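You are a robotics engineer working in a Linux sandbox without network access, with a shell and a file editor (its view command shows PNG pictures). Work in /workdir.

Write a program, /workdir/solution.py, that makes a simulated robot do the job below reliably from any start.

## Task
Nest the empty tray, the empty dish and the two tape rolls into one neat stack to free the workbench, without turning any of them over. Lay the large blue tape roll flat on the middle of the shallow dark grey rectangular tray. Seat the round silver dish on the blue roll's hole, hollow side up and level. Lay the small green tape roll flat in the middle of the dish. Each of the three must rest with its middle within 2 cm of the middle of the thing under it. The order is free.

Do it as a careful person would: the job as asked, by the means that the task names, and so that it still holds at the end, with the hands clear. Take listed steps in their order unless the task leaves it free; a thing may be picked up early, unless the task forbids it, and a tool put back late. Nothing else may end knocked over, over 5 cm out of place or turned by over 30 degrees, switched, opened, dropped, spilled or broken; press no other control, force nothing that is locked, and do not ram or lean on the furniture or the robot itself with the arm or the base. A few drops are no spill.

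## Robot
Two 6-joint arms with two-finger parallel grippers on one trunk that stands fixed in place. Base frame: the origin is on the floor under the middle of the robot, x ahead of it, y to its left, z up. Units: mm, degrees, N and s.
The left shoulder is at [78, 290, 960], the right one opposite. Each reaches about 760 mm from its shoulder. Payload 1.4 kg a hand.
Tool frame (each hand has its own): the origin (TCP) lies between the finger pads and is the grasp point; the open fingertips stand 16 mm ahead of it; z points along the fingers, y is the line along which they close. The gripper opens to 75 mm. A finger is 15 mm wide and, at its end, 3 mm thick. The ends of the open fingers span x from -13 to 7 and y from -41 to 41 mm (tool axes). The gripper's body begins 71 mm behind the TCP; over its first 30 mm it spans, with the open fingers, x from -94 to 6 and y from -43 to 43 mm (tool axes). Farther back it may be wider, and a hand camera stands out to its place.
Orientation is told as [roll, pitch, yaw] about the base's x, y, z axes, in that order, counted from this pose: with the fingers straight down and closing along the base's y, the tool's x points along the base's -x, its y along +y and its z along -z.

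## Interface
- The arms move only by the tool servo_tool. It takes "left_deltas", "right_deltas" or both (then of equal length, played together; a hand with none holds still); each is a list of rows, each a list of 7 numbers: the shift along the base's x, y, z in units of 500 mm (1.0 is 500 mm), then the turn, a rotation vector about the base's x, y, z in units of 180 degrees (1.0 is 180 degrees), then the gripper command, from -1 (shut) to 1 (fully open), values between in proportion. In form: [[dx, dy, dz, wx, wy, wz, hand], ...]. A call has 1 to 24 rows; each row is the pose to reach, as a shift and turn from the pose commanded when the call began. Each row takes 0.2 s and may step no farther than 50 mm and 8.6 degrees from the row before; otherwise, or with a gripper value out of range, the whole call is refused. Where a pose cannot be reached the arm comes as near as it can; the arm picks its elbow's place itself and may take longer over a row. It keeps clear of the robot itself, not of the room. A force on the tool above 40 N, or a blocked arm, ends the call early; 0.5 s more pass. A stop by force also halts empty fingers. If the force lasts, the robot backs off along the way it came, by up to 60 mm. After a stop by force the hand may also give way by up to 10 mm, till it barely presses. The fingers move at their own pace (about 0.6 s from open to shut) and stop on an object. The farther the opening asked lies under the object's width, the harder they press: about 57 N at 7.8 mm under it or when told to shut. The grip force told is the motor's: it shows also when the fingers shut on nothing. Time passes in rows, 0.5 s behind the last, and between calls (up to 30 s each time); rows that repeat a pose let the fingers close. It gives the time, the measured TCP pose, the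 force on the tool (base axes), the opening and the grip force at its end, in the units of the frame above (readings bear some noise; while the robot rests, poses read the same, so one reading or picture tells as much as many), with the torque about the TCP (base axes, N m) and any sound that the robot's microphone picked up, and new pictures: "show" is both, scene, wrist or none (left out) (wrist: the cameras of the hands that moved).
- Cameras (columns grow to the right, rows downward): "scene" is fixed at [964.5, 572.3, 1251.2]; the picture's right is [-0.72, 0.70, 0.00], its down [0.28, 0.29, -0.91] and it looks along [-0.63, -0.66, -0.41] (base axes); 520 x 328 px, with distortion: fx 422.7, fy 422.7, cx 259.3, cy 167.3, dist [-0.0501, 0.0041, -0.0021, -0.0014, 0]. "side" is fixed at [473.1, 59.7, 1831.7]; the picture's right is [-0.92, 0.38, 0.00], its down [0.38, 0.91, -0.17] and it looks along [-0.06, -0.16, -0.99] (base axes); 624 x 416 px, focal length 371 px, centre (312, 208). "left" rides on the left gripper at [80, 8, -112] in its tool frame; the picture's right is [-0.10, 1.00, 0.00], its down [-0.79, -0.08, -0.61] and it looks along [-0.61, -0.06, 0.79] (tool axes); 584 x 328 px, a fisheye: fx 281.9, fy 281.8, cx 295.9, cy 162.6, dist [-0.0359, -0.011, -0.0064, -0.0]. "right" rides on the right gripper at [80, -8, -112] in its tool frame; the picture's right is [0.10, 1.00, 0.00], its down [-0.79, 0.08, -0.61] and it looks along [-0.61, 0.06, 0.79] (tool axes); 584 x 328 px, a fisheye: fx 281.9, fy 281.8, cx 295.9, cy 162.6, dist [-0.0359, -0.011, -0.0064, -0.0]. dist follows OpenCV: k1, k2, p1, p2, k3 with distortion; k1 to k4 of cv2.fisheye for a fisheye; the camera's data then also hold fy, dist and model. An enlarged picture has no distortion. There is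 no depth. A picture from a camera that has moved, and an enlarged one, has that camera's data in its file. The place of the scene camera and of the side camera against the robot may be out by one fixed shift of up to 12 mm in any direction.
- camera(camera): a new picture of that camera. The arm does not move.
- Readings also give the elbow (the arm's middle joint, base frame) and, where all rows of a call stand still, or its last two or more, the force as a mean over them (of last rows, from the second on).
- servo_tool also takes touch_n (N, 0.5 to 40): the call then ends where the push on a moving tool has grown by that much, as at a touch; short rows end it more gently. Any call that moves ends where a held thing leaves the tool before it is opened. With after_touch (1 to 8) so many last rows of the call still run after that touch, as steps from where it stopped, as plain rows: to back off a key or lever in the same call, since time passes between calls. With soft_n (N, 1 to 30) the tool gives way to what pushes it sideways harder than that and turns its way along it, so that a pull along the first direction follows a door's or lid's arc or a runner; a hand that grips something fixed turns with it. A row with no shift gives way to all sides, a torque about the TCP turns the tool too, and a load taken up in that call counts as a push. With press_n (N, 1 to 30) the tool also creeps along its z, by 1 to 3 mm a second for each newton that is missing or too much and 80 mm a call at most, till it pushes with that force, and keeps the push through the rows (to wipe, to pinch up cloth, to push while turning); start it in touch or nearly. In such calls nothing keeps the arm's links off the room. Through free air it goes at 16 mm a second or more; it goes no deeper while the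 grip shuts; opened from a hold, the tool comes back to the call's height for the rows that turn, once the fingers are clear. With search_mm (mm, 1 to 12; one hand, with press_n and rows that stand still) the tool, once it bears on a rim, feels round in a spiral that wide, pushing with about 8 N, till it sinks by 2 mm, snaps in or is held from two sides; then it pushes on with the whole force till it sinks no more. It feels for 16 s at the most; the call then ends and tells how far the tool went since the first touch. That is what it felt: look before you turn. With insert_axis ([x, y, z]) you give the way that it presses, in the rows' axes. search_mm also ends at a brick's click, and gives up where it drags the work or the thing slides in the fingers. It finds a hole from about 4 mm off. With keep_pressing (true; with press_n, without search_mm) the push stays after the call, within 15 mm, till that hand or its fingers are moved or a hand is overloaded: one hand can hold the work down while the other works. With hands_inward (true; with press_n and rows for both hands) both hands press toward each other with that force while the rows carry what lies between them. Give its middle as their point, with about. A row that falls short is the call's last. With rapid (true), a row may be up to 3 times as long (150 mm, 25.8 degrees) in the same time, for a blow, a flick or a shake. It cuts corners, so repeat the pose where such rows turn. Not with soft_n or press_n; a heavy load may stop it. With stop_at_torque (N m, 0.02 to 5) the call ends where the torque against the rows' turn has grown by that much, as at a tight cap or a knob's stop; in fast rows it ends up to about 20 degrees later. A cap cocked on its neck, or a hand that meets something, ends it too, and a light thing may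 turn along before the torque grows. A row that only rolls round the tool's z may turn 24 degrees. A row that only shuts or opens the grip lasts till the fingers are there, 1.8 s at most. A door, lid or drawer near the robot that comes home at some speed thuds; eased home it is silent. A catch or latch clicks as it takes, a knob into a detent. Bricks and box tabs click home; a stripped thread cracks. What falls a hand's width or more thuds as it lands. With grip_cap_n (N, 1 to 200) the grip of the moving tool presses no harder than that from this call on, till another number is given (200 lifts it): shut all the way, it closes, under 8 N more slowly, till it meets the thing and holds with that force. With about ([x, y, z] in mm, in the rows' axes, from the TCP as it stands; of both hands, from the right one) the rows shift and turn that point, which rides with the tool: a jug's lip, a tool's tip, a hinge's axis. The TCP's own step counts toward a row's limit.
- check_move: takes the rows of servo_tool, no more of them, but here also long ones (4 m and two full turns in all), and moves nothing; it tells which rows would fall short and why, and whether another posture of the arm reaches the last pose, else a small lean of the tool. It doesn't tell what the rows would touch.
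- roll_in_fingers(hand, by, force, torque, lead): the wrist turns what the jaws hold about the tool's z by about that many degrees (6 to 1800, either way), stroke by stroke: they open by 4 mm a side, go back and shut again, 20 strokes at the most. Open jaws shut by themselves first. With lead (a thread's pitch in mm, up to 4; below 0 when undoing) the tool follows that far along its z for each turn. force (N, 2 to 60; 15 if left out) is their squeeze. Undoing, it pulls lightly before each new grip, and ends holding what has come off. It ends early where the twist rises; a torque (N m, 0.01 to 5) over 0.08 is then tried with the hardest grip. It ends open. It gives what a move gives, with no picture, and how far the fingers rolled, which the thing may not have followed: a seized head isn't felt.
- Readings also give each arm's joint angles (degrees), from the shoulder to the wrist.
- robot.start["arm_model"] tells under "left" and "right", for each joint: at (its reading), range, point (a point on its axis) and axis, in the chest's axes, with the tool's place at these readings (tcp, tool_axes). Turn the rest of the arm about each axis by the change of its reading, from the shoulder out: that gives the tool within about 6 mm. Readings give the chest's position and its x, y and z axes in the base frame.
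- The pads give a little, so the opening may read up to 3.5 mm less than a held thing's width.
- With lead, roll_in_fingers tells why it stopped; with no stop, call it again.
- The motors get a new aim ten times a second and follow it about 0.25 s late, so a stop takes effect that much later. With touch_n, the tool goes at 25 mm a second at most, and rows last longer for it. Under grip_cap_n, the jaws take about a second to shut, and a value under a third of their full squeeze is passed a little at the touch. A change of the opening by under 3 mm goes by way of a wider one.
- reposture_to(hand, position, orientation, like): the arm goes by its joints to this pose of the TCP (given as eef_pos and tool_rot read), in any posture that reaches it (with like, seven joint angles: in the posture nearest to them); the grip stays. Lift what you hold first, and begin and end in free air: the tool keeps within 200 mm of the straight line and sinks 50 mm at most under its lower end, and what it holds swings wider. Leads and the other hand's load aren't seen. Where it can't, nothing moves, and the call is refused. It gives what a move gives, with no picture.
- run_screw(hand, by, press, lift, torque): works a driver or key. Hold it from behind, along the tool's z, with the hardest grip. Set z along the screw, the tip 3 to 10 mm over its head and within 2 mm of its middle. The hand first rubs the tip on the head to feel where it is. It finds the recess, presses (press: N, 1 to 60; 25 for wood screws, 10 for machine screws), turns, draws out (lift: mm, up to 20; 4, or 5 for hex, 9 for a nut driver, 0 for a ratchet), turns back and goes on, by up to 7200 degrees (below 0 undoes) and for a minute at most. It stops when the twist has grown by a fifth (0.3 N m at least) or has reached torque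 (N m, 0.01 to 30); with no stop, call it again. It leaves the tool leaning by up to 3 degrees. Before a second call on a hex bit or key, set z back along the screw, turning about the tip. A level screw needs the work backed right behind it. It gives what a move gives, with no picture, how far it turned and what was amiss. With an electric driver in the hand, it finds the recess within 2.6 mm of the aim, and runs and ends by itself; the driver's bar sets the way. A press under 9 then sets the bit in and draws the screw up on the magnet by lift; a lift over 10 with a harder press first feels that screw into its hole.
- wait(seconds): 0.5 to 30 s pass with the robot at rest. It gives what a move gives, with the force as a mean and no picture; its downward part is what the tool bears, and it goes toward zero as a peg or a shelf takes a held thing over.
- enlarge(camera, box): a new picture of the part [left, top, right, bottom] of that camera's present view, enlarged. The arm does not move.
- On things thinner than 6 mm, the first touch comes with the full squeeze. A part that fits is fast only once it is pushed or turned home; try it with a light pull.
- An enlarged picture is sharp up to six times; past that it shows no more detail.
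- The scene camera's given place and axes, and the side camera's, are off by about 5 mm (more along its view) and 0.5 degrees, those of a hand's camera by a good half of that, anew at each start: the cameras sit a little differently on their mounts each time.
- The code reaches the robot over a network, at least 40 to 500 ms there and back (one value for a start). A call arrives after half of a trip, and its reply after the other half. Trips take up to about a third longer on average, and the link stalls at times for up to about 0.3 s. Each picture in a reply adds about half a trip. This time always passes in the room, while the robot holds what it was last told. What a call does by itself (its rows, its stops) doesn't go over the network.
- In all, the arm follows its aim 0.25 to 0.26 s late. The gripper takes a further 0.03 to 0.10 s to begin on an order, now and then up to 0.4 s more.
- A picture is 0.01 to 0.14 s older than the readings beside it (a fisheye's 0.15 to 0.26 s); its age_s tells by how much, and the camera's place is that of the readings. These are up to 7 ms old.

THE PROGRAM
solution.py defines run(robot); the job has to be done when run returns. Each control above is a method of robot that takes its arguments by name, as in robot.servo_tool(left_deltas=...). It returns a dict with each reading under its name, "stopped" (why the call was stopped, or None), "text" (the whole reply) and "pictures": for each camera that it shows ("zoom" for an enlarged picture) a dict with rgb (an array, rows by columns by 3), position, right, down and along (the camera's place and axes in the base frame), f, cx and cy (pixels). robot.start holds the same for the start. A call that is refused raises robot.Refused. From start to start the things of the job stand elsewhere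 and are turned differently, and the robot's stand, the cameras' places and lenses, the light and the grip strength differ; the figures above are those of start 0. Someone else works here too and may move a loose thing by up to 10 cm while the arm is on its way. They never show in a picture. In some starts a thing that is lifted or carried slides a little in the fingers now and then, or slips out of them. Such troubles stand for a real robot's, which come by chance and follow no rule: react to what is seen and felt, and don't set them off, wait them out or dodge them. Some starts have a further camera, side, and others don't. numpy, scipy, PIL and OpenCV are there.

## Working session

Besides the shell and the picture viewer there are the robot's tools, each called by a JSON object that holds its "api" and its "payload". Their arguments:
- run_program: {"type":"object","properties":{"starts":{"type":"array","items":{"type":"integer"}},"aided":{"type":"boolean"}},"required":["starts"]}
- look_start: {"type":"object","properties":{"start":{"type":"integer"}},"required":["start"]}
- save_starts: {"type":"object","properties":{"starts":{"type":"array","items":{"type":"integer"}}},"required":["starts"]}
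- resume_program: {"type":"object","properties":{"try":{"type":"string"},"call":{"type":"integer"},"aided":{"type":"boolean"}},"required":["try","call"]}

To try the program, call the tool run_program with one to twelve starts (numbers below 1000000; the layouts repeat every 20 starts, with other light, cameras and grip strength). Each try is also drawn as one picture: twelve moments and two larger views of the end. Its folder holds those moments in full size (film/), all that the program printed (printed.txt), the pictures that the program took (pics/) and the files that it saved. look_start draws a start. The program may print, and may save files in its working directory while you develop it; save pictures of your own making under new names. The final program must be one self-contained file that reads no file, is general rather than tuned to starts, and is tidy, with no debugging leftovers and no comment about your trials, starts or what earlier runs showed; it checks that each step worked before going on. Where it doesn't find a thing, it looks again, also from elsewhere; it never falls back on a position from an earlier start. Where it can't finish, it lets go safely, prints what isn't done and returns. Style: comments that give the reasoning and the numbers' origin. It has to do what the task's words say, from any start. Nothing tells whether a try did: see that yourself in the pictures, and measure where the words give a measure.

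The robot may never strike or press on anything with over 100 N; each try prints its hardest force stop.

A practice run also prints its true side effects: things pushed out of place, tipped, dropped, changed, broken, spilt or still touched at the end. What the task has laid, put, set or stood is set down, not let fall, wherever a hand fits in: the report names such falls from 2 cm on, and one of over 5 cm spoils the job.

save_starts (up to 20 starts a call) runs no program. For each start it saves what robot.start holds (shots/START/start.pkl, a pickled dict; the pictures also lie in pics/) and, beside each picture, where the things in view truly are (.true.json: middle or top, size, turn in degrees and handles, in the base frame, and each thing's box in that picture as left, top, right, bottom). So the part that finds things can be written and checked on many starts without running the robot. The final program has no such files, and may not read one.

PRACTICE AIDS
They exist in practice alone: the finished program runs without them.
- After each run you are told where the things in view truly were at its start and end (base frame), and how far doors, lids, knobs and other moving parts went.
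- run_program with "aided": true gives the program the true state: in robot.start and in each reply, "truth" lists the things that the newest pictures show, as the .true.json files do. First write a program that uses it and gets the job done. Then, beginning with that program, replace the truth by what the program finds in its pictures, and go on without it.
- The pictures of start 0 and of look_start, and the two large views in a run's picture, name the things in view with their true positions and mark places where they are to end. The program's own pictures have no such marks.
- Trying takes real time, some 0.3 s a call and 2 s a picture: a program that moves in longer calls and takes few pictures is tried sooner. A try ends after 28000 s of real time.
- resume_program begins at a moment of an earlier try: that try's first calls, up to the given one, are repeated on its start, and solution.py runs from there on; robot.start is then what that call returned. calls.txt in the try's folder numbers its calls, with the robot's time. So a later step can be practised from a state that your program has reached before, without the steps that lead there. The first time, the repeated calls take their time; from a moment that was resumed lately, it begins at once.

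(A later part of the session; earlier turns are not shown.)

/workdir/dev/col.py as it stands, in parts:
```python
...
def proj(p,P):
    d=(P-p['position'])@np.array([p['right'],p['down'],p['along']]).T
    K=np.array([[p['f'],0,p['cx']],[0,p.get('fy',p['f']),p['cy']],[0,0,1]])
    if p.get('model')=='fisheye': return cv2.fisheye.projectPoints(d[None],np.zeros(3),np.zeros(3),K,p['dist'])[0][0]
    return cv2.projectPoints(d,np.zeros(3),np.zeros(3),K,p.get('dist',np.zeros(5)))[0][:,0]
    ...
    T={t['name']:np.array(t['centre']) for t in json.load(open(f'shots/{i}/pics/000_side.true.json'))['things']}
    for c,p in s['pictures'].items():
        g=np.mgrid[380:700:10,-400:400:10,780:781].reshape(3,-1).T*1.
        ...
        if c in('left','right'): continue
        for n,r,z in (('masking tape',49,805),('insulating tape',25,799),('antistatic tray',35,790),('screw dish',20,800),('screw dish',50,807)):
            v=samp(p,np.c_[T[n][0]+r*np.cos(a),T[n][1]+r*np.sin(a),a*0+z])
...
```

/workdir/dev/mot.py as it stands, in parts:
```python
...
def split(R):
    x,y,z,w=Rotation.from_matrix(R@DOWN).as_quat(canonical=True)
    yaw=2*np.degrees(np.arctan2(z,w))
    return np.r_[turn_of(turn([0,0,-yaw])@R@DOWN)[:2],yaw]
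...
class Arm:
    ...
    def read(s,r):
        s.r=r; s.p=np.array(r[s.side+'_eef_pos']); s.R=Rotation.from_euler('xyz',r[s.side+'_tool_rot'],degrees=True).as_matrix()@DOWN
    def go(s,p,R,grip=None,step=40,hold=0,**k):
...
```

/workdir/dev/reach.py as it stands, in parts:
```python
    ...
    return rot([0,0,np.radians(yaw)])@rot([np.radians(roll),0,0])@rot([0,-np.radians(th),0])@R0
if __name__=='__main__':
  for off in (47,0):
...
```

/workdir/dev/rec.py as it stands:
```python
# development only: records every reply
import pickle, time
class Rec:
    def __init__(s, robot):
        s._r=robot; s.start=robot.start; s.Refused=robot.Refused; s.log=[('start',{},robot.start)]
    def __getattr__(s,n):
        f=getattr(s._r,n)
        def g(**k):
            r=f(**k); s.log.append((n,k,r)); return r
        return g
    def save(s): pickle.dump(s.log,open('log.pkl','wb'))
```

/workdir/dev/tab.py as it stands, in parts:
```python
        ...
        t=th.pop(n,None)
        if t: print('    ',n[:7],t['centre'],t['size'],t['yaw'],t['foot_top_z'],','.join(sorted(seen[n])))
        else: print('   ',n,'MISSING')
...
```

```bash
cd /workdir; cat > dev/p1.py <<'E'
"""Nests a tray, a blue tape roll, a dish and a green tape roll into one stack.

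The arms' readings are several degrees off, and the blue roll has only 4 mm to spare in the
tray. So the fixed cameras only tell where to go; every grip and every set-down is aimed with
the hand's camera, by fitting the things' known outlines to the picture. After each step the
stack is measured, and the lowest layer that is not right is done next (or again).
Units: mm and degrees, in the base frame.
"""
import itertools
from dataclasses import dataclass

import cv2
import numpy as np
from scipy.spatial.transform import Rotation

BENCH = 780.0  # height of the bench top; the close looks make up for 2 cm either way
UP = np.array([0.0, 0.0, 1.0])
DOWN = np.diag([-1.0, 1.0, -1.0])  # the tool's axes at roll = pitch = yaw = 0


# ---------------------------------------------------------------- geometry

def turn(vector):
    return Rotation.from_rotvec(vector, degrees=True).as_matrix()


def turn_of(matrix):
    return Rotation.from_matrix(matrix).as_rotvec(degrees=True)


def norm(v):
    return np.linalg.norm(v, axis=-1)


def unit(v):
    return v / np.maximum(norm(v), 1e-9)[..., None]


def ramp(x, zero, one):
    return np.clip((x - zero) / (one - zero), 0, 1)


def swing(a, b):
    """The shortest turn (as a vector) that takes direction a to direction b."""
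    axis = np.cross(a, b)
    return unit(axis) * np.degrees(np.arctan2(norm(axis), a @ b))


class Pose:
    """A frame: origin p, axes in the columns of R. A thing's origin is the middle of its foot."""

    def __init__(self, p=(0, 0, 0), R=np.eye(3)):
        self.p, self.R = np.array(p, float), np.array(R, float)

    def __matmul__(self, other):
        if isinstance(other, Pose):
            return Pose(self @ other.p, self.R @ other.R)
        return np.asarray(other) @ self.R.T + self.p

    def inv(self):
        return Pose(-self.p @ self.R, self.R.T)

    def moved(self, shift=(0, 0, 0), by=(0, 0, 0)):
        return Pose(self.p + shift, turn(by) @ self.R)

    @property
    def tilt(self):
        return norm(swing(self.R[:, 2], UP))


# ---------------------------------------------------------------- the things
# The sizes were measured in enlarged pictures. edges(eye) lists the edges seen from eye (in
# the thing's frame) as (points, tangents, outward directions, coloured); a coloured edge has
# the thing's colour on its inner side only.

class Round:
    yaws = (0,)
    _angles = np.radians(np.arange(0, 360, 5))
    out = np.c_[np.cos(_angles), np.sin(_angles), 0 * _angles]

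    def circle(self, radius, z, where=slice(None), coloured=True, sign=1):
        out = self.out[where]
        return radius * out + z * UP, np.cross(UP, out), sign * out, coloured

    def outside(self, x, y):
        """Distance from the outline as seen from above, negative inside."""
        return np.hypot(x, y) - self.radius

    def corners(self):
        return np.r_[self.radius * self.out + self.height * UP, self.foot * self.out]


class Roll(Round):
    def __init__(self, name, colour, radius, core, hole, height):
        self.name, self.colour, self.core, self.hole = name, colour, core, hole
        self.radius = self.foot = radius
        self.height = self.seat = height

    def edges(self, eye):
        near = self.out @ eye > self.radius
        return [self.circle(self.radius, self.height, ~near), self.circle(self.radius, 0, near),
                self.circle(self.core, self.height, sign=-1)]


class Dish(Round):
    name, colour = "dish", "silver"
    radius, foot, height, seat, core = 61.0, 45.0, 26.5, 1.5, 0.0

    def edges(self, eye):
        floor = self.foot * self.out + self.seat * UP
        at_rim = floor + (eye - floor) * (self.height - self.seat) / (eye[2] - self.seat)
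        return [self.circle(self.radius, self.height, coloured=False),
                self.circle(self.foot, self.seat, norm(at_rim[:, :2]) < self.radius - 5, False)]


class Tray:
    name, colour = "tray", "dark"
    half = np.array([64.0, 76.0])
    radius, height, seat, wall, core = 99.0, 16.0, 2.0, 4.0, 0.0
    yaws = range(0, 180, 6)

    def edges(self, eye):
        found = []
        for axis, sign in itertools.product((0, 1), (-1, 1)):
            out, along = sign * np.eye(3)[axis], np.eye(3)[1 - axis]
            z = 1.0 if out @ eye > self.half[axis] else self.height - 0.5  # rounded edges
            steps = np.linspace(-1, 1, 28)[:, None] * (self.half[1 - axis] - 8)
            points = out * self.half[axis] + steps * along + z * UP
            found.append((points, 0 * points + along, 0 * points + out, True))
        return found

    def outside(self, x, y):
        return np.maximum(abs(x) - self.half[0], abs(y) - self.half[1])

    def corners(self):
        return np.array(list(itertools.product((-1, 1), (-1, 1), (0, 1)))) * [*self.half, self.height]


TRAY, DISH = Tray(), Dish()
BLUE = Roll("blue roll", "blue", 55.0, 41.0, 38.0, 25.0)
GREEN = Roll("green roll", "green", 30.0, 19.5, 16.5, 19.0)
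STACK = (TRAY, BLUE, DISH, GREEN)


# ---------------------------------------------------------------- seeing

@dataclass
class Fit:
    pose: Pose
    support: float  # share of the visible outline that lies on an edge in the picture
    seen: float  # share of the outline that is visible
    spread: np.ndarray  # covariance of the pose (shift, turn)

    @property
    def merit(self):
        return self.support * min(1.0, 0.5 + self.seen)


def sample(image, uv):
    uv = uv.astype(np.float32)
    return cv2.remap(image, uv[..., 0], uv[..., 1], cv2.INTER_LINEAR)


class View:
    """One picture and the camera that took it."""

    def __init__(self, picture, camera=None):
        self.picture = picture
        axes = np.array([picture[k] for k in ("right", "down", "along")]).T
        self.camera = camera or Pose(picture["position"], axes)
        self.fisheye = picture.get("model") == "fisheye"
        rgb = cv2.GaussianBlur(np.asarray(picture["rgb"], np.float32), (0, 0), 0.7) + 4
        self.free = np.zeros(rgb.shape[:2], np.float32)  # 1 where the picture may show a thing
        self.free[2:-2, 2:-2] = 1
        if self.fisheye:  # its picture is a disc with black corners
            v, u = np.indices(self.free.shape)
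            self.free[np.hypot(u - picture["cx"], v - picture["cy"]) > 0.48 * rgb.shape[1]] = 0
        # Colours are taken relative to the bench's wood, which cancels light and colour cast.
        self.rgb = rgb / self.wood(rgb)
        r, g, b = np.log(self.rgb).transpose(2, 0, 1)
        # b - r is 0 for wood, 0.2 to 0.3 for anything grey and about 0.9 for the blue tape.
        blue = ramp(b - r, 0.4, 0.6) * ramp(b - g, 0.2, 0.35)
        green = ramp(g - (r + b) / 2, 0.08, 0.2)
        plain = (1 - blue) * (1 - green)
        grey, light = ramp(b - r, 0.06, 0.18), self.rgb[..., 1]
        self.colours = {
            "blue": blue, "green": green,
            "dark": plain * np.maximum(grey * ramp(light, 0.95, 0.75), ramp(light, 0.5, 0.35)),
            "silver": plain * grey * ramp(light, 0.2, 0.4)}

    def wood(self, rgb):
        """The commonest bright colour on the bench in front of the robot."""
        grid = np.mgrid[330:750:6, -450:450:6, BENCH:BENCH + 1][..., 0].transpose(1, 2, 0)
        uv = self.project(grid)
        pixels = sample(rgb, uv)[sample(self.free, uv) > 0.99]
        if len(pixels) < 50:
            pixels = rgb.reshape(-1, 3)
        return np.median(pixels[pixels[:, 0] >= 0.7 * np.percentile(pixels[:, 0], 90)], axis=0)

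    def project(self, points):
        pic = self.picture
        local = (points - self.camera.p) @ self.camera.R
        x, y = (local[..., i] / np.maximum(local[..., 2], 1e-3) for i in (0, 1))
        k, r2 = pic.get("dist"), x * x + y * y + 1e-12
        if self.fisheye:
            a = np.minimum(np.arctan(np.sqrt(r2)), 1.3)
            scale = a * (1 + sum(c * a ** (2 * i + 2) for i, c in enumerate(k))) / np.sqrt(r2)
            x, y = x * scale, y * scale
        elif k is not None:
            r2 = np.minimum(r2, 2.0)  # the polynomial folds back far outside the picture
            scale = 1 + k[0] * r2 + k[1] * r2 ** 2 + k[4] * r2 ** 3
            x, y = (x * scale + 2 * k[2] * x * y + k[3] * (r2 + 2 * x * x),
                    y * scale + 2 * k[3] * x * y + k[2] * (r2 + 2 * y * y))
        uv = np.stack([pic["cx"] + pic["f"] * x, pic["cy"] + pic.get("fy", pic["f"]) * y], -1)
        return np.clip(uv, -5000, 5000)

    def hide(self, corners, margin=3):
        """Leaves out of later searches what lies behind the convex body with these corners."""
        if len(corners) < 20:  # a fisheye bends the lines between corners
            corners = (corners[:, None] + corners[None]).reshape(-1, 3) / 2
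        hull = cv2.convexHull(self.project(corners).round().astype(np.int32))
        cv2.fillConvexPoly(self.free, hull, 0)
        cv2.polylines(self.free, [hull], True, 0, 2 * margin)

    def candidates(self, thing, guess, within, count=3):
        """Likely poses within so many mm of guess, in its plane.

        The picture is redrawn as seen from above, at the height of the thing's top. There the
        top has its true shape, and a template scores colour inside, other colour round it and
        edges along it.
        """
        cell = 3.0 if within > 60 else 2.0
        n = int((thing.radius + 12) / cell)
        m = n + int(within / cell)
        x, y = np.meshgrid(*[np.arange(-m, m + 1) * cell] * 2)
        top, foot = (self.project(guess @ np.dstack([x, y, 0 * x + z])) for z in (thing.height, 0))
        free = (sample(self.free, top) > 0.99).astype(np.float32)
        colour = sample(self.colours[thing.colour], top) * free
        # A side wall shows beside the top, but not at the same place at both heights.
        beside = np.minimum(colour, sample(self.colours[thing.colour], foot))
        flat = cv2.GaussianBlur(sample(self.rgb, top), (0, 0), 0.7)
        dy, dx = np.gradient(flat, axis=(0, 1))
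        edge = ((dx + 1j * dy) ** 2).sum(-1)  # squared, so that either sign of a step counts
        edge *= cv2.erode(free, np.ones((3, 3))) / (abs(edge) + 0.004)

        def match(image, kernel):
            return cv2.filter2D(image.astype(np.float32), -1, kernel.astype(np.float32))

        small = (slice(m - n, m + n + 1),) * 2
        scores = []
        for yaw in thing.yaws:
            at = (x[small] + 1j * y[small]) * np.exp(-1j * np.radians(yaw))
            d = thing.outside(at.real, at.imag)
            ny, nx = np.gradient(d, cell)
            inner, outer, rim = (k / k.sum() for k in (
                (d < -1) & (abs(at) >= thing.core), (d > 2) & (d < 12) | (abs(at) < thing.core - 3),
                abs(d) < cell))
            normal = rim * (nx + 1j * ny) ** 2
            scores.append(match(colour, inner) / np.maximum(match(free, inner), 0.5)
                          - 0.7 * match(beside, outer) / np.maximum(match(free, outer), 0.1)
                          + (match(edge.real, normal.real) + match(edge.imag, normal.imag))
                          / np.maximum(match(free, rim), 0.5))
        scores = np.array(scores) * (np.hypot(x, y) <= within)
        for _ in range(count):
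            k, i, j = np.unravel_index(scores.argmax(), scores.shape)
            if scores[k, i, j] < 0.45:
                return
            yield guess @ Pose([x[i, j], y[i, j], 0], turn(thing.yaws[k] * UP))
            scores[:, np.hypot(x - x[i, j], y - y[i, j]) < 4 * cell + within / 20] = 0

    def outline(self, thing, pose, reach):
        """For each visible outline point: the strength of the picture's edges along its normal."""
        edges = thing.edges(pose.inv() @ self.camera.p)
        points, along, out = (np.concatenate([e[i] for e in edges]) for i in range(3))
        coloured = np.concatenate([np.full(len(e[0]), e[3]) for e in edges])
        uv = self.project(pose @ points)
        tangent = unit(self.project(pose @ (points + along)) - uv)
        normal = tangent[:, ::-1] * [1, -1]
        normal *= np.sign(((self.project(pose @ (points + out)) - uv) * normal).sum(1))[:, None]
        steps = np.arange(-reach - 2, reach + 2.1, 0.5)
        line = uv[:, None] + steps[:, None] * normal[:, None]
        rgb, colour = (sum(sample(image, line + s * tangent[:, None]) for s in (-1, 0, 1)) / 3
                       for image in (self.rgb, self.colours[thing.colour]))
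        free = sample(self.free, line) > 0.99
        step = norm(rgb[:, 5:-3] - rgb[:, 3:-5]) / (0.3 + rgb[:, 4:-4, 1])
        border = ramp(colour[:, :-8] - 0.6 * colour[:, 8:], 0.0, 0.7)
        gate = np.where(coloured[:, None], border, 1) * free[:, :-8] * free[:, 8:]
        # Only peaks count; a parabola through three samples places them between the samples.
        a, b, c = step[:, :-2], step[:, 1:-1], step[:, 2:]
        strength = (b > a) * (b >= c) * gate[:, 1:-1] * ramp(b, 0.015, 0.06) * np.sqrt(b)
        offset = steps[5:-5] + 0.25 * np.clip((c - a) / np.maximum(2 * b - a - c, 1e-6), -1, 1)
        seen = free[:, len(steps) // 2 - 4] & free[:, len(steps) // 2 + 4]
        return points[seen], normal[seen], strength[seen], offset[seen], seen.mean()

    def fit(self, thing, guess, doubt):
        """Moves guess until the outline lies on the picture's edges.

        doubt tells how far guess may be off (x, y, z and the turns about them).
        """
        pose, prior = guess, np.diag(1 / np.square(doubt, dtype=float))
        px_per_mm = self.picture["f"] / norm(guess.p - self.camera.p)
        first = float(np.clip(7 * px_per_mm, 4, 12))
        for reach in np.geomspace(first, 2.5, 7):
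            points, normal, strength, offset, seen = self.outline(thing, pose, round(2 * reach) / 2)
            if len(points) < 15:
                return None
            best = (strength * np.exp(-(offset / reach) ** 2)).argmax(1)
            rows = np.arange(len(points))
            miss, found = offset[rows, best], strength[rows, best] > 0.05
            uv = self.project(pose @ points)
            slope = np.array([((self.project(pose.moved(d[:3], d[3:]) @ points) - uv) * normal).sum(1)
                              for d in 0.1 * np.eye(6)]).T * 10
            back = np.r_[guess.p - pose.p, turn_of(guess.R @ pose.R.T)]
            change = np.zeros(6)
            for _ in range(4):
                # Neighbouring points err alike, so each counts as good to 1.5 px only.
                weight = found / (1 + ((miss - slope @ change) / (0.4 * reach)) ** 2) ** 2 / 1.5 ** 2
                spread = np.linalg.inv(slope.T * weight @ slope + prior)
                change = spread @ (slope.T @ (weight * miss) + prior @ back)
            pose = pose.moved(change[:3], change[3:])
        on_edge = found & (abs(miss - slope @ change) < np.clip(0.8 * px_per_mm, 0.8, 1.5))
        return Fit(pose, on_edge.mean(), seen, spread)

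    def find(self, thing, guess, within, doubt):
        fits = [self.fit(thing, pose, doubt) for pose in self.candidates(thing, guess, within)]
        return max((f for f in fits if f), key=lambda f: f.merit, default=None)
E
cat > dev/t1.py <<'E'
import pickle,json,sys,time,glob
from p1 import *
np.set_printoptions(precision=1,suppress=True,linewidth=170)
N={TRAY:'antistatic tray',BLUE:'masking tape',DISH:'screw dish',GREEN:'insulating tape'}
def truth(i):
    T={}
    for f in glob.glob(f'../shots/{i}/pics/*.true.json'):
        T.update({t['name']:t for t in json.load(open(f))['things']})
    return {k:Pose(T[n]['centre'][:2]+[780],turn(T[n]['yaw']*UP)) for k,n in N.items()}
if __name__=='__main__':
  res={}
  t0=time.time()
  for i in range(40):
    s=pickle.load(open(f'../shots/{i}/start.pkl','rb')); T=truth(i)
    for c in ('scene','side'):
        v=View(s['pictures'][c])
        for th in STACK:
            f=v.find(th,Pose([500,0,780]),550,[20,20,3,0.5,0.5,10])
            if f is None: print(i,c,th.name,'none'); continue
            e=f.pose.p-T[th].p; yw=(turn_of(f.pose.R@T[th].R.T)[2]+90)%180-90 if th is TRAY else 0
            if norm(e)>35 or f.support<0.65 or abs(yw)>5: print(i,c,th.name,e,round(yw),round(f.support,2),round(f.seen,2))
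            else: res.setdefault((c,th.name),[]).append([norm(e[:2]),e[2],f.support*100])
  for k,v in res.items(): print(k,len(v),*np.percentile(v,[0,50,100],axis=0).T)
  print(time.time()-t0)
E
cd dev; python3 t1.py
```

```text
0 scene green roll [ 6.8 11.  -0.1] 0 0.49 1.0
0 side dish [-1.3 13.   1.1] 0 0.47 1.0
1 scene blue roll [ 9.1 -9.4  0.5] 0 0.59 1.0
1 scene dish [10.7 -5.1  1.5] 0 0.56 1.0
1 scene green roll [19.   2.7 -0.4] 0 0.28 1.0
1 side dish [ 8.3 -5.8 -0.4] 0 0.6 1.0
2 scene green roll [14.1 23.8 -0.8] 0 0.58 1.0
2 side dish [7.6 5.4 0.6] 0 0.6 1.0
3 side dish [-14.9   1.7   1.3] 0 0.64 1.0
4 scene blue roll [10.2 -9.  -0.4] 0 0.48 1.0
4 scene dish [ 5.5 -9.5  0.3] 0 0.62 1.0
4 scene green roll [  6.8 -11.7   0.6] 0 0.38 1.0
4 side dish [10.3  1.7  0.7] 0 0.52 1.0
5 scene green roll [ 1.1 -2.4  1.1] 0 0.57 1.0
5 side dish [ 225.5 -139.5    0. ] 0 0.63 0.49
5 side green roll [ 4.6 -2.9  1. ] 0 0.62 1.0
6 scene blue roll [ -0.6 -17.7   1.1] 0 0.49 1.0
6 scene dish [-3.2 -9.6  0.4] 0 0.58 1.0
6 scene green roll [ -1.8 -15.2   1. ] 0 0.4 1.0
6 side dish [ 1.6 -3.5 -0.2] 0 0.42 1.0
7 scene tray [116.  328.8  -0.6] 37 0.3 1.0
7 scene blue roll [-3.2 -3.2  0. ] 0 0.55 1.0
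7 side dish [-16.2  10.4   0.9] 0 0.5 1.0
8 scene dish [9.3 0.2 0.6] 0 0.61 1.0
8 scene green roll [ 5.5 -1.7  0.6] 0 0.59 1.0
8 side dish [ 8.2 -0.4  0.1] 0 0.35 1.0
9 scene blue roll [-15.9  -8.2  -0.2] 0 0.37 1.0
9 scene dish [-15.6  -1.1   1. ] 0 0.54 1.0
9 scene green roll [-13.3   5.3  -0.6] 0 0.26 1.0
9 side dish [-15.2   3.4   0.3] 0 0.45 1.0
10 scene blue roll [  5.4 -10.2   1.3] 0 0.58 1.0
10 scene dish [5.7 5.1 3.4] 0 0.6 1.0
10 scene green roll [ -2.7 -13.5   1.1] 0 0.57 1.0
10 side dish [ 8.5 -0.5  0.8] 0 0.51 1.0
11 scene blue roll [-4.1 -2.3 -0.1] 0 0.44 1.0
11 scene dish [-113.1 -546.3   -0.6] 0 0.58 1.0
11 scene green roll [-5.2 -2.3 -0.2] 0 0.6 1.0
11 side dish [-121.6 -543.    -0.7] 0 0.56 1.0
12 scene dish [-5.3 -8.3  0.6] 0 0.58 1.0
12 scene green roll [-8.4 -9.8 -0.1] 0 0.58 1.0
12 side dish [ -1.1 -11.7   1.2] 0 0.58 1.0
13 scene green roll [ 1.6 -1.  -0.2] 0 0.6 1.0
13 side dish [ 101.3 -435.6   -0.4] 0 0.47 1.0
13 side green roll [-5.8  3.3  0.4] 0 0.62 1.0
14 scene green roll [-4.8  3.4  0.2] 0 0.49 1.0
14 side dish [-10.7  -5.2   0.4] 0 0.55 1.0
15 scene dish [-6.4  2.2  0.9] 0 0.59 1.0
15 side dish [-8.1  1.2  0.1] 0 0.48 1.0
16 scene green roll [ 7.3 -6.7  0.6] 0 0.61 1.0
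16 side dish [10.2 -6.2  1. ] 0 0.49 1.0
17 scene blue roll [-17.3 -38.3   1.1] 0 0.53 1.0
17 scene dish [-27.6 -27.4   0.5] 0 0.49 1.0
17 scene green roll [-17.2 -24.4  -0.5] 0 0.38 1.0
17 side dish [-3.3 -4.3  0.4] 0 0.47 1.0
18 scene dish [33.4  5.9 -0.5] 0 0.49 1.0
18 scene green roll [ 1.7 -5.7  0.1] 0 0.51 1.0
18 side dish [6.8 2.5 1.4] 0 0.45 1.0
19 scene dish [-7.6  8.3  0.6] 0 0.61 1.0
19 scene green roll [-10.5   7.4  -0.5] 0 0.56 1.0
19 side dish [-14.3   8.6   0.3] 0 0.56 1.0
20 scene dish [11.  -3.6 -0.9] 0 0.62 1.0
20 scene green roll [13.4 -3.1 -1. ] 0 0.51 1.0
20 side dish [ 0.6 -5.6  0.5] 0 0.47 1.0
20 side green roll [ 1.2 -8.9  0.2] 0 0.63 1.0
21 scene green roll [ -1.8 -12.5  -0.8] 0 0.62 1.0
21 side dish [-5.3 -6.3  0.9] 0 0.59 1.0
22 scene blue roll [-11.  -13.8   1.7] 0 0.51 1.0
22 scene dish [-8.2  0.7  2.8] 0 0.62 1.0
22 scene green roll [-13.8 -14.9   0.7] 0 0.62 1.0
22 side dish [  81.4 -557.2   -0.1] 0 0.49 1.0
23 scene dish [-9.7  4.6 -0.4] 0 0.59 1.0
23 scene green roll [-1.5 15.1  0.5] 0 0.24 1.0
23 side dish [-13.   -3.6   1.7] 0 0.55 1.0
24 scene blue roll [-21.7 -11.    1.4] 0 0.29 1.0
24 scene dish [-5.9  9.4  1.2] 0 0.51 1.0
24 scene green roll [-23.6  -4.4   0.3] 0 0.4 1.0
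25 scene dish [12.3  5.  -2.6] 0 0.64 1.0
25 scene green roll [13.6 13.9 -1.3] 0 0.61 1.0
25 side dish [ 224.9 -544.8   -0.7] 0 0.55 1.0
26 scene dish [6.8 0.7 2.8] 0 0.56 1.0
26 side dish [3.8 9.6 0.2] 0 0.45 1.0
26 side green roll [2.5 5.7 0.3] 0 0.63 1.0
27 scene green roll [-12.  -14.8   0.3] 0 0.58 1.0
27 side dish [-10.4  -5.2   0.6] 0 0.44 1.0
28 scene blue roll [-22.6  -8.6   2.1] 0 0.38 1.0
28 scene dish [  92.1 -486.2   -1.4] 0 0.56 1.0
28 scene green roll [-34.8 -10.6   0.9] 0 0.44 1.0
28 side dish [-18.    8.    0.6] 0 0.43 1.0
29 scene blue roll [ 1.7 -8.2  1. ] 0 0.64 1.0
29 scene dish [8.  1.4 0.7] 0 0.54 1.0
29 scene green roll [-3.7 -8.7  0.4] 0 0.35 1.0
29 side dish [-1.5  4.6  0.3] 0 0.51 1.0
30 scene blue roll [ 13.7 -48.7   0.6] 0 0.56 1.0
30 scene green roll [  3.5 -34.4   0.8] 0 0.65 1.0
30 side dish [10.1  7.2  0.9] 0 0.48 1.0
31 scene blue roll [ 9.  26.6  0.1] 0 0.19 1.0
31 scene dish [-2.6 11.1  1. ] 0 0.57 1.0
31 side dish [-7.3  2.1  0.8] 0 0.58 1.0
31 side green roll [-7.1  5.9 -0. ] 0 0.35 1.0
32 scene blue roll [ 9.9 -5.1  1. ] 0 0.58 1.0
32 scene dish [12.7 -1.3  1.1] 0 0.63 1.0
32 scene green roll [ 8.2 -0.3  1.4] 0 0.59 1.0
32 side dish [1.9 2.9 0.2] 0 0.56 1.0
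33 scene dish [ 22.3 -30.3  -0.9] 0 0.71 1.0
33 scene green roll [ 18.5 -17.   -0.8] 0 0.6 1.0
33 side dish [ 7.3 -4.5  1.3] 0 0.62 1.0
34 scene dish [ 1.6  4.3 -0.4] 0 0.57 1.0
34 scene green roll [ 1.4  4.7 -0.1] 0 0.57 1.0
34 side dish [-2.2 -0.6  0.6] 0 0.62 1.0
35 scene dish [15.3  4.2  2.6] 0 0.63 1.0
35 scene green roll [  5.5 -10.3   1.5] 0 0.58 1.0
35 side tray [ 410.3 -428.4    0.1] -76 0.89 0.33
35 side dish [10.9  0.2 -0.4] 0 0.42 1.0
36 scene green roll [12.   4.7  0.6] 0 0.6 1.0
36 side dish [  94.7 -469.1   -0.3] 0 0.57 1.0
37 scene green roll [12.2  2.7 -0. ] 0 0.65 1.0
37 side dish [-0.4  4.4  0.3] 0 0.49 1.0
38 scene blue roll [-3.6 -2.9  1.3] 0 0.49 1.0
38 scene dish [-0.2  7.1  0.8] 0 0.51 1.0
38 scene green roll [-5.7 -0.3  0.6] 0 0.56 1.0
38 side dish [0.3 6.  0.5] 0 0.44 1.0
38 side green roll [1.9 7.7 0.9] 0 0.61 1.0
39 scene dish [-21.3  43.1   0.3] 0 0.56 1.0
39 scene green roll [-14.9  20.4   0.7] 0 0.61 1.0
39 side dish [ 8.7 -8.2  0.1] 0 0.51 1.0
('scene', 'tray') 39 [ 3.2 13.  32.8] [-7.3 -3.9  4.6] [ 71.4 100.  100. ]
('scene', 'blue roll') 24 [ 2.6 11.7 28.7] [-1.7  0.1  2.4] [66.  81.2 96.5]
('scene', 'dish') 13 [ 0.3 13.6 30.5] [-1.1 -0.1  3.6] [65.2 70.2 76.1]
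('side', 'tray') 39 [ 1.4 10.4 19.1] [-5.4 -3.4 -1.2] [ 67.9 100.  100. ]
('side', 'blue roll') 40 [ 1.6 10.2 18.7] [0.6 2.4 4.4] [ 79.9  98.6 100. ]
('side', 'green roll') 34 [ 2.1 10.6 18.8] [0.1 0.5 2.5] [66.  77.1 93.1]
('scene', 'green roll') 5 [ 5.6  7.1 12.8] [-0.2 -0.1  0.7] [65.3 70.1 72.9]
('side', 'dish') 1 [16.6 16.6 16.6] [-0.1 -0.1 -0.1] [65.9 65.9 65.9]
185.9366216659546
```

```bash
cd /workdir/dev; cat > t2.py <<'E'
from t1 import *
from scipy.optimize import least_squares
np.set_printoptions(precision=2)
o=pickle.load(open('../runs/003_start1/geo.pkl','rb')); T=truth(1)
V={(c,th):View(o[c,N[th]]['pictures']['zoom']) for c in('scene','side') for th in STACK}
for (c,th),v in V.items():   # colours against the full picture's wood
    full=View(o['start']['pictures'][c]); w=full.wood(np.float32(full.picture['rgb'])+4)
    z=np.float32(v.picture['rgb']); b=np.median(np.r_[z[-20:].reshape(-1,3),z[:,-20:].reshape(-1,3)],0)
    class W(View):
        def wood(s,r): return np.float32(b)
    V[c,th]=W(v.picture)
F={k:v.find(k[1],T[k[1]],40,[20,20,3,.5,.5,10]) for k,v in V.items()}
# camera correction
for c in ('scene','side'):
    def res(x):
        r=[]
        for th in STACK:
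            v=V[c,th]; cam0=v.camera; a=v.project(F[c,th].pose@[0,0,th.height*.8]); v.camera=cam0.moved(x[:3],x[3:]); b=v.project(T[th]@[0,0,th.height*.8]); v.camera=cam0
            r+=list((a-b)*1000/v.picture['f']/0.4)
        return r+list(x[:3]/10)+list(x[3:]/0.5)
    s=least_squares(res,np.zeros(6)); print(c,s.x,s.fun[:8])
    for th in STACK: V[c,th].camera=V[c,th].camera.moved(s.x[:3],s.x[3:])
ims=[]
for (c,th),v in V.items():
    f=v.fit(th,T[th],[3,3,.05,.02,.02,2]); print(c,th.name,f.pose.p-T[th].p,round(f.support,2))
    im=v.picture['rgb'][:,:,::-1].copy()
    for e in th.edges(f.pose.inv()@v.camera.p):
        for u in v.project(f.pose@e[0]): cv2.circle(im,tuple((u*8).round().astype(int)),7,(0,0,255),-1,cv2.LINE_AA,3)
    o_=np.zeros((416,624,3),np.uint8); o_[:im.shape[0],:im.shape[1]]=im; ims.append(o_[:,60:560] if c=='side' else o_[:,:500])
    if c=='side' and th is not TRAY:
        for z in (th.height,)+((1.5,) if th is DISH else ()):
            rr=np.arange(10,66,.1); P=rr[:,None,None]*Round.out+z*UP
            pr=sample(v.rgb,v.project(f.pose@P)); g=np.median(norm(pr[2:]-pr[:-2]),1)
            print('   z',z,[(round(float(rr[i+1]),1),round(float(g[i]),3)) for i in range(3,len(g)-3) if g[i]==g[i-3:i+4].max() and g[i]>0.02])
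cv2.imwrite('a.png',np.vstack([np.hstack(ims[:4])[:327],np.hstack(ims[4:])]))
E
python3 t2.py
```

```text
scene [-11.27   6.97  -2.53  -0.16   0.     0.06] [-0.6   1.63  0.49 -1.26  0.2  -0.73 -0.11  0.35]
side [-7.53 -4.35  3.91  0.39  0.12  0.05] [-0.06  0.46  0.11  0.42 -0.37 -0.01  0.31 -0.88]
scene tray [1.06 0.95 0.01] 1.0
scene blue roll [-0.79 -0.79  0.01] 0.87
scene dish [-1.05  0.11 -0.  ] 0.61
scene green roll [0.26 1.48 0.  ] 0.58
side tray [ 0.08 -0.25 -0.  ] 1.0
side blue roll [-0.02 -0.42  0.  ] 0.7
   z 25.0 [(37.9, 0.313), (41.0, 0.196), (56.0, 0.134)]
side dish [-0.04 -1.2   0.  ] 0.43
   z 26.5 [(61.2, 0.094), (62.8, 0.021)]
   z 1.5 []
side green roll [-0.25  0.51  0.  ] 0.36
   z 19.0 [(16.8, 0.065), (19.8, 0.029)]
```

View /workdir/dev/a.png

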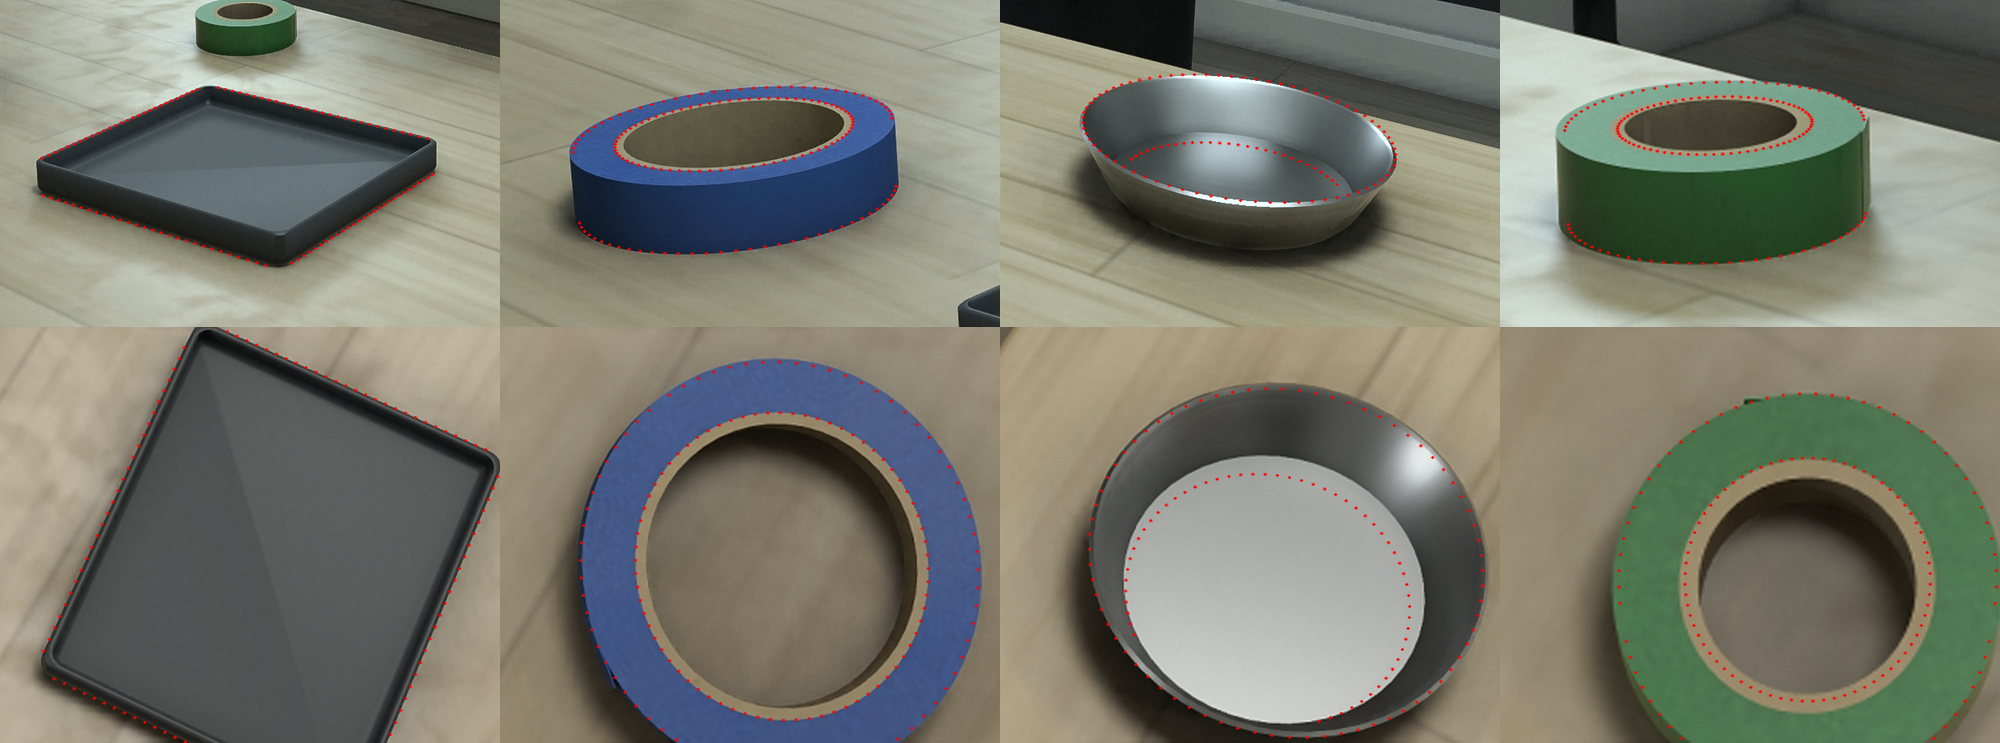

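```bash
cd /workdir/dev; sed -n '1,/V\[c,th\].camera=V\[c,th\].camera.moved/p' t2.py > t3.py; cat >> t3.py <<'E'
def geo(th,model,x0,names):
    x=np.array(x0,float)
    for reach in (2.0,1.2,0.7,0.5):
        obs=[]
        for c in ('scene','side'):
            v=V[c,th]; k=v.picture['f']/norm(T[th].p-v.camera.p); eye=T[th].inv()@v.camera.p
            sh=lambda x,c=c:T[th].moved([*(x[:2] if c=='scene' else x[2:4]),0])
            P,Tn=model(x[4:],eye); uv=v.project(sh(x)@P); n=unit(v.project(sh(x)@(P+Tn))-uv)[:,::-1]*[1,-1]
            s=np.arange(-reach*k-1,reach*k+1,.1); L=uv[:,None]+s[:,None]*n[:,None]
            g=norm(sample(v.rgb,L+n[:,None]*.7)-sample(v.rgb,L-n[:,None]*.7)); obs.append((v,eye,sh,uv+s[g.argmax(1),None]*n,n,k))
        r=least_squares(lambda x:np.concatenate([((v.project(sh(x)@model(x[4:],eye)[0])-u)*n).sum(1)/k for v,eye,sh,u,n,k in obs]+[x[:4]*.05]),x,loss='cauchy',f_scale=.15); x=r.x
    print(th.name,x[:4],dict(zip(names.split(),x[4:].round(2).tolist())),np.median(abs(r.fun)).round(3))
O=Round.out
def cat(*cs): return np.concatenate([r*O[w]+z*UP for r,z,w in cs]),np.concatenate([np.cross(UP,O[w]) for r,z,w in cs])
A=slice(None)
ring=lambda x,e:cat((x[0],x[3],A),(x[1],x[3],A),(x[2],x[3],A),(x[0],0,O@e>100))
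geo(BLUE,ring,[0,0,0,0,56,41,38,25],'R core hole H'); geo(GREEN,ring,[0,0,0,0,31,19.5,16.5,19],'R core hole H')
geo(DISH,lambda x,e:cat((x[0],x[1],A),(x[2],x[3],O@unit(e*[1,1,0])<(-.3 if e[2]<500 else .7)),(x[4],0.3,O@unit(e*[1,1,0])>(.5 if e[2]<500 else 2))),[0,0,0,0,62,26.5,47.5,3,48],'R H floor fz foot')
def rect(x,e):
    P=[];Tn=[]
    for ax,sg in itertools.product((0,1),(-1,1)):
        o,a=sg*np.eye(3)[ax],np.eye(3)[1-ax]; z=x[3] if o@e>70 else x[2]
        p=o*x[ax]+np.linspace(-55,55,30)[:,None]*a+z*UP; P.append(p@turn(x[4]*UP).T);Tn.append(0*p+a)
    return np.concatenate(P),np.concatenate(Tn)
geo(TRAY,rect,[0,0,0,0,63.5,75.5,15,1,0],'a b top bot yaw')
v=V['side',TRAY]; f=v.fit(TRAY,T[TRAY],[3,3,.05,.02,.02,2]); x,y=np.meshgrid(np.arange(-85,85,.2),np.arange(-85,85,.2))
im=sample(v.rgb,v.project(f.pose@np.dstack([x,y,0*x+15])))[:,:,::-1]*330
for k in range(-80,81,5): cv2.line(im:=np.ascontiguousarray(im),(425+k*5,420),(425+k*5,430+10*(k%20==0)),(0,0,255)); cv2.line(im,(420,425+k*5),(430+10*(k%20==0),425+k*5),(0,0,255))
cv2.imwrite('a.png',im)
E
python3 t3.py
```

```text
scene [-11.27   6.97  -2.53  -0.16   0.     0.06] [-0.6   1.63  0.49 -1.26  0.2  -0.73 -0.11  0.35]
side [-7.53 -4.35  3.91  0.39  0.12  0.05] [-0.06  0.46  0.11  0.42 -0.37 -0.01  0.31 -0.88]
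blue roll [-0.82 -1.02 -0.03 -0.45] {'R': 55.96, 'core': 41.04, 'hole': 37.97, 'H': 25.01} 0.072
green roll [ 0.4   0.45  0.27 -0.42] {'R': 31.01, 'core': 20.35, 'hole': 17.3, 'H': 18.9} 0.043
dish [0.64 0.35 0.11 0.69] {'R': 62.05, 'H': 25.96, 'floor': 47.52, 'fz': 5.88, 'foot': 46.45} 0.111
tray [ 6.03  6.16 -0.11 -1.09] {'a': 63.74, 'b': 75.56, 'top': 18.71, 'bot': 4.1, 'yaw': 0.06} 0.058[ WARN:0@2.585] global loadsave.cpp:1063 imwrite_ Unsupported depth image for selected encoder is fallbacked to CV_8U.
```

View /workdir/dev/a.png

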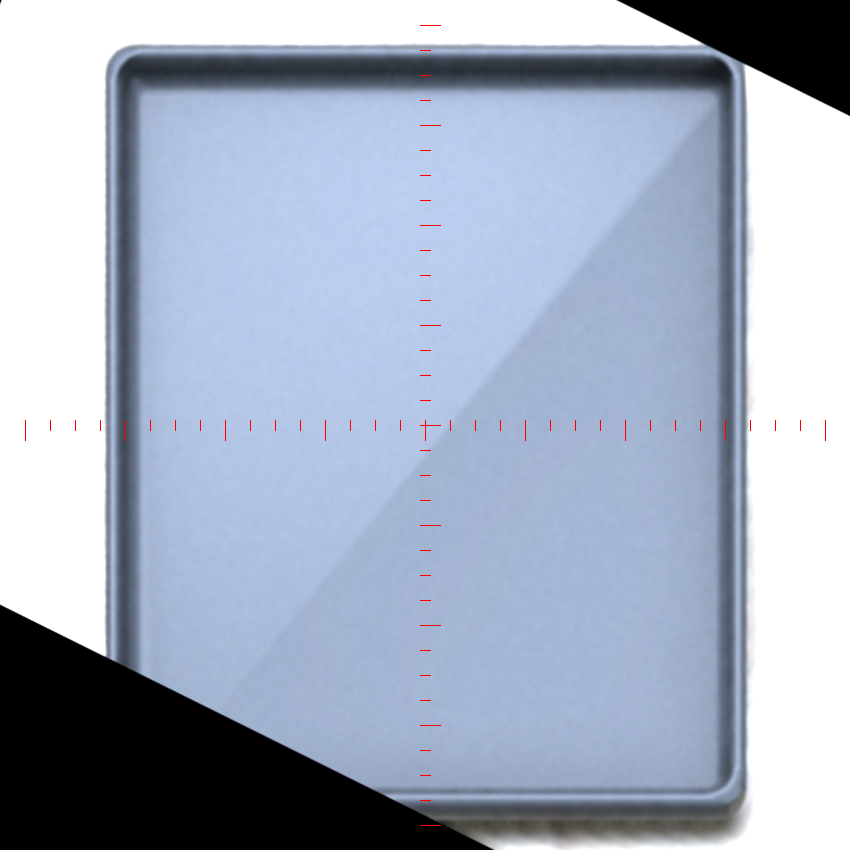

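```bash
cd /workdir/dev; python3 - <<'E'
s=open('p1.py').read()
s=s.replace('61.0, 45.0, 26.5, 1.5, 0.0','62.0, 47.5, 26.0, 6.0, 0.0')
s=s.replace('half = np.array([64.0, 76.0])','half = np.array([63.6, 75.6])').replace('99.0, 16.0, 2.0, 4.0, 0.0','99.0, 16.0, 3.0, 3.0, 0.0')
s=s.replace('55.0, 41.0, 38.0, 25.0','56.0, 41.0, 38.0, 25.0').replace('30.0, 19.5, 16.5, 19.0','31.0, 20.4, 17.4, 19.0')
s=s.replace('if scores[k, i, j] < 0.45:\n                return','if scores[k, i, j] < least:\n                return').replace("        for _ in range(count):\n            k, i, j","        least = max(0.45, 0.7 * scores.max())\n        for _ in range(count):\n            k, i, j")
open('p1.py','w').write(s)
E
sed -i 's/norm(e)>35 or f.support<0.65/norm(e)>55 or f.support<0.4/' t1.py
cat > t4.py <<'E'
from t1 import *
def tr(r): return {k:Pose(np.array(t['centre'])-[0,0,t['centre'][2]-t['foot_top_z'][0]],turn(t['yaw']*UP)) for t in r['truth'] for k,n in N.items() if n==t['name']}
FINGER=np.array([[5,0,22],[-9,0,22],[5,4,22],[6,27,-42],[6,27,-64],[9,0,-64],[-54,0,-40]],float)
def wview(r,h):
    v=View(r['pictures'][h]); tool=Pose(r[h+'_eef_pos'],Rotation.from_euler('xyz',r[h+'_tool_rot'],degrees=True).as_matrix()@DOWN)
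    for s in(-1,1): v.hide(tool@((FINGER+[0,r[h+'_width']/2,0])*[1,s,1]),6)
    v.hide(tool@np.array(list(itertools.product((6,-60),(-64,64),(-58,-100)))),6)
    return v,tool
if __name__=='__main__':
  log=pickle.load(open('../runs/004_start0/log.pkl','rb'))
  for i,(n,k,r) in enumerate(log):
    for h in('left','right'):
        if h not in r['pictures']: continue
        v,tool=wview(r,h)
        for th,P in tr(r).items():
            f=v.find(th,P,55,[20,20,20,5,5,10])
            if not f or f.seen<.5 or norm(P.p-v.camera.p)>330: continue
            e=swing(f.pose.R[:,2],UP) if th is not TRAY else min((turn_of(P.R@turn(a*UP)@f.pose.R.T) for a in(0,180)),key=norm)
            print(i,h,th.name[:4],'d',round(norm(P.p-v.camera.p)),'seen-true',f.pose.p-P.p,'rot',e,'tcp err',P.p+turn(e)@(tool.p-f.pose.p)-tool.p,'sup %.2f %.2f'%(f.support,f.seen),np.sqrt(np.diag(f.spread))[:5])
E
python3 t4.py & python3 t1.py > t1.txt; wait; cat t1.txt
```

```text
4 right blue d 222 seen-true [0.6 2.  5.4] rot [ 1.6  0.7 -0. ] tcp err [ 0.9 -5.3 -4.1] sup 0.96 0.64 [0.9 0.5 0.8 1.  0.9]
7 right blue d 182 seen-true [-0.8  2.   5.5] rot [ 0.4  1.6 -0. ] tcp err [ 2.6 -2.4 -4.5] sup 1.00 0.78 [0.4 0.2 0.3 0.4 0.3]
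7 right tray d 330 seen-true [ -8.9 -12.9   3.8] rot [  2.4   0.6 -89.4] tcp err [-154.2  211.1   -6.9] sup 0.63 0.63 [ 2.1 17.2  4.1  2.1  1.5]
10 right blue d 185 seen-true [0.6 1.1 7.7] rot [ 0.8  1.6 -0. ] tcp err [ 1.5 -2.2 -7.9] sup 1.00 0.87 [0.5 0.2 0.3 0.4 0.3]
13 right blue d 233 seen-true [2.7 1.  5.4] rot [ 0.2  1.5 -0. ] tcp err [-0.4 -1.2 -4.4] sup 1.00 0.84 [0.4 0.4 0.6 0.6 0.6]
16 right gree d 250 seen-true [0.2 6.4 7.7] rot [-0.3  2.   0. ] tcp err [ 2.4 -6.  -4.5] sup 1.00 0.54 [2.1 1.7 2.8 2.1 1.2]
19 right gree d 245 seen-true [2.2 5.9 6.9] rot [-0.7  3.1  0. ] tcp err [ 1.8 -4.9 -2. ] sup 0.97 0.64 [1.7 1.1 1.2 1.4 1. ]
23 left dish d 250 seen-true [ 1.8 -1.  -7.6] rot [-1.5  1.3  0. ] tcp err [0.9 4.1 7.8] sup 0.93 0.96 [0.6 0.2 0.8 0.6 0.6]
26 left dish d 215 seen-true [ 3.3 -1.2 -8.3] rot [-3.2 -0.3  0. ] tcp err [-3.7  5.3  6.1] sup 0.89 0.74 [0.7 0.2 0.7 0.6 0.7]
29 left dish d 226 seen-true [ 0.5 -5.1 -7.3] rot [ 0.9  1.6 -0. ] tcp err [2.  3.7 8. ] sup 0.83 0.80 [0.4 0.7 0.8 0.6 0.6]
32 left tray d 226 seen-true [ 8.1 -2.3 -4.5] rot [-1.9  0.8  3.7] tcp err [-7.6  3.9  4.4] sup 1.00 0.69 [0.6 0.7 0.7 0.6 0.6]
32 left gree d 223 seen-true [ 2.8  5.  -8.7] rot [-2.1  0.1  0. ] tcp err [-2.5 -0.5  5.3] sup 1.00 0.51 [0.5 3.3 2.8 1.6 1.7]
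35 left tray d 197 seen-true [ 8.4 -4.7 -2.8] rot [-1.7  1.2  3.6] tcp err [-8.1  4.6  3. ] sup 1.00 0.78 [0.6 0.4 0.6 0.4 0.5]
35 left gree d 193 seen-true [ 2.8  3.7 -6.5] rot [-1.3  1.1  0. ] tcp err [-1.4 -2.1  2.8] sup 1.00 0.94 [0.2 0.9 0.6 0.5 0.6]
36 left tray d 197 seen-true [ 8.5 -4.2 -2.1] rot [-1.7  1.1  3.7] tcp err [-8.3  4.   2.3] sup 1.00 0.78 [0.6 0.5 0.6 0.4 0.5]
36 left gree d 193 seen-true [ 3.1  3.9 -6.3] rot [-1.2  1.1  0. ] tcp err [-1.7 -2.4  2.6] sup 1.00 1.00 [0.2 0.9 0.5 0.5 0.6]
37 left tray d 293 seen-true [-3.8  2.   0.9] rot [0.2 0.3 5.4] tcp err [ -0.9 -13.9  -0.1] sup 0.61 0.71 [ 9.9 12.7  4.4  2.2  1.6]
37 left gree d 259 seen-true [-0.2 -4.3 -7.6] rot [-0.7  1.4  0. ] tcp err [1.9 5.1 5.8] sup 1.00 1.00 [0.9 1.7 0.8 0.7 0.7]
38 left gree d 301 seen-true [ 2.3 -1.5 -4.8] rot [-0.7  1.4  0. ] tcp err [1.2 3.4 3. ] sup 0.99 1.00 [1.  1.7 1.4 1.  1. ]
0 scene green roll [17.4 23.8  0.5] 0 0.3 1.0
1 scene green roll [41.5 24.1  0.3] 0 0.25 1.0
4 scene green roll [34.  22.6 -0.5] 0 0.18 1.0
7 scene tray [116.3 328.5  -0.4] 37 0.31 1.0
9 scene blue roll [-14.7  -9.   -0.3] 0 0.35 1.0
14 scene green roll [17.2 28.  -0.7] 0 0.28 1.0
17 scene green roll [12.5  9.4 -0.3] 0 0.18 1.0
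23 scene green roll [-1.9 14.   0.3] 0 0.23 1.0
24 scene blue roll [-23.3 -12.9   1.2] 0 0.35 1.0
24 scene green roll [ 3.7 20.3 -0.4] 0 0.15 1.0
28 scene green roll [-1.4 16.6 -0.2] 0 0.19 1.0
29 scene green roll [ -5.  -10.1   0.4] 0 0.35 1.0
31 scene blue roll [32.7 53.7  0.9] 0 0.18 1.0
31 side green roll [-6.4  4.6 -0.1] 0 0.33 1.0
('scene', 'tray') 39 [ 4.3 12.6 31. ] [-6.4 -3.   5.6] [ 75. 100. 100.]
('scene', 'blue roll') 37 [ 0.8 12.9 50.1] [-2.8 -1.1  2.3] [42.4 70.1 94.4]
('scene', 'dish') 40 [ 2.2 11.1 44.7] [-4.5 -0.6  2.3] [62.8 82.1 93.7]
('side', 'tray') 40 [ 1.  10.2 18.9] [-4.7 -2.4  0.7] [ 75.9 100.  100. ]
('side', 'blue roll') 40 [ 1.3 10.1 18.5] [-0.6  0.3  2.5] [ 78.5  98.6 100. ]
('side', 'dish') 40 [ 1.5 10.8 20.2] [-0.9  0.1  1.5] [52.1 87.5 96.5]
('side', 'green roll') 39 [ 2.1 10.1 19.5] [-0.4  0.1  0.8] [ 77.1  95.8 100. ]
('scene', 'green roll') 31 [ 0.5 12.8 37.4] [-1.8 -0.8  0.6] [41.  61.1 75. ]
194.0820915699005
```

```bash
cd /workdir; cat > solution.py <<'E'
import sys; sys.path.insert(0,'/workdir/dev')
from rec import Rec
from mot import *
def run(robot):
    robot=Rec(robot)
    try: job(robot)
    finally: robot.save()
def job(robot):
    T={t['name']:np.array(t['centre']) for t in robot.start['truth']}
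    L,Rr=Arm(robot,'left'),Arm(robot,'right')
    def az(a,c): return np.degrees(np.arctan2(*(c-a.base)[1::-1]))
    def look(a,p,R,**k):
        a.go(p,R,**k); a.go(p,R); a.go(p,R,show='wrist')
    c=T['antistatic tray']; u=(c-L.base)*[1,1,0]; u/=np.linalg.norm(u)
    R=axes(az(L,c),35)
    look(L,c-30*u+[0,0,60],R,grip=0)
    look(L,c-30*u+[0,0,15],R,step=10)
    L.go(L.p+[-130,20,0],R,step=10,show='wrist')
    L.go(L.p+[0,0,80],R,step=20,show='both')
    # press on the bench to learn the stiffness and the true finger length
    p=np.array([380,150,830.]); R=axes(az(L,p),0); L.go(p+[0,0,60],R); look(L,p,R)
    for k in range(14):
        r=robot.servo_tool(left_deltas=[[0,0,-4/500,0,0,0,-1]]); print(k,r['left_eef_pos'],r['left_wrist_force'],r['stopped'])
    L.read(r); L.go(p+[0,0,100],R)
E
```

```text
(no output)
```

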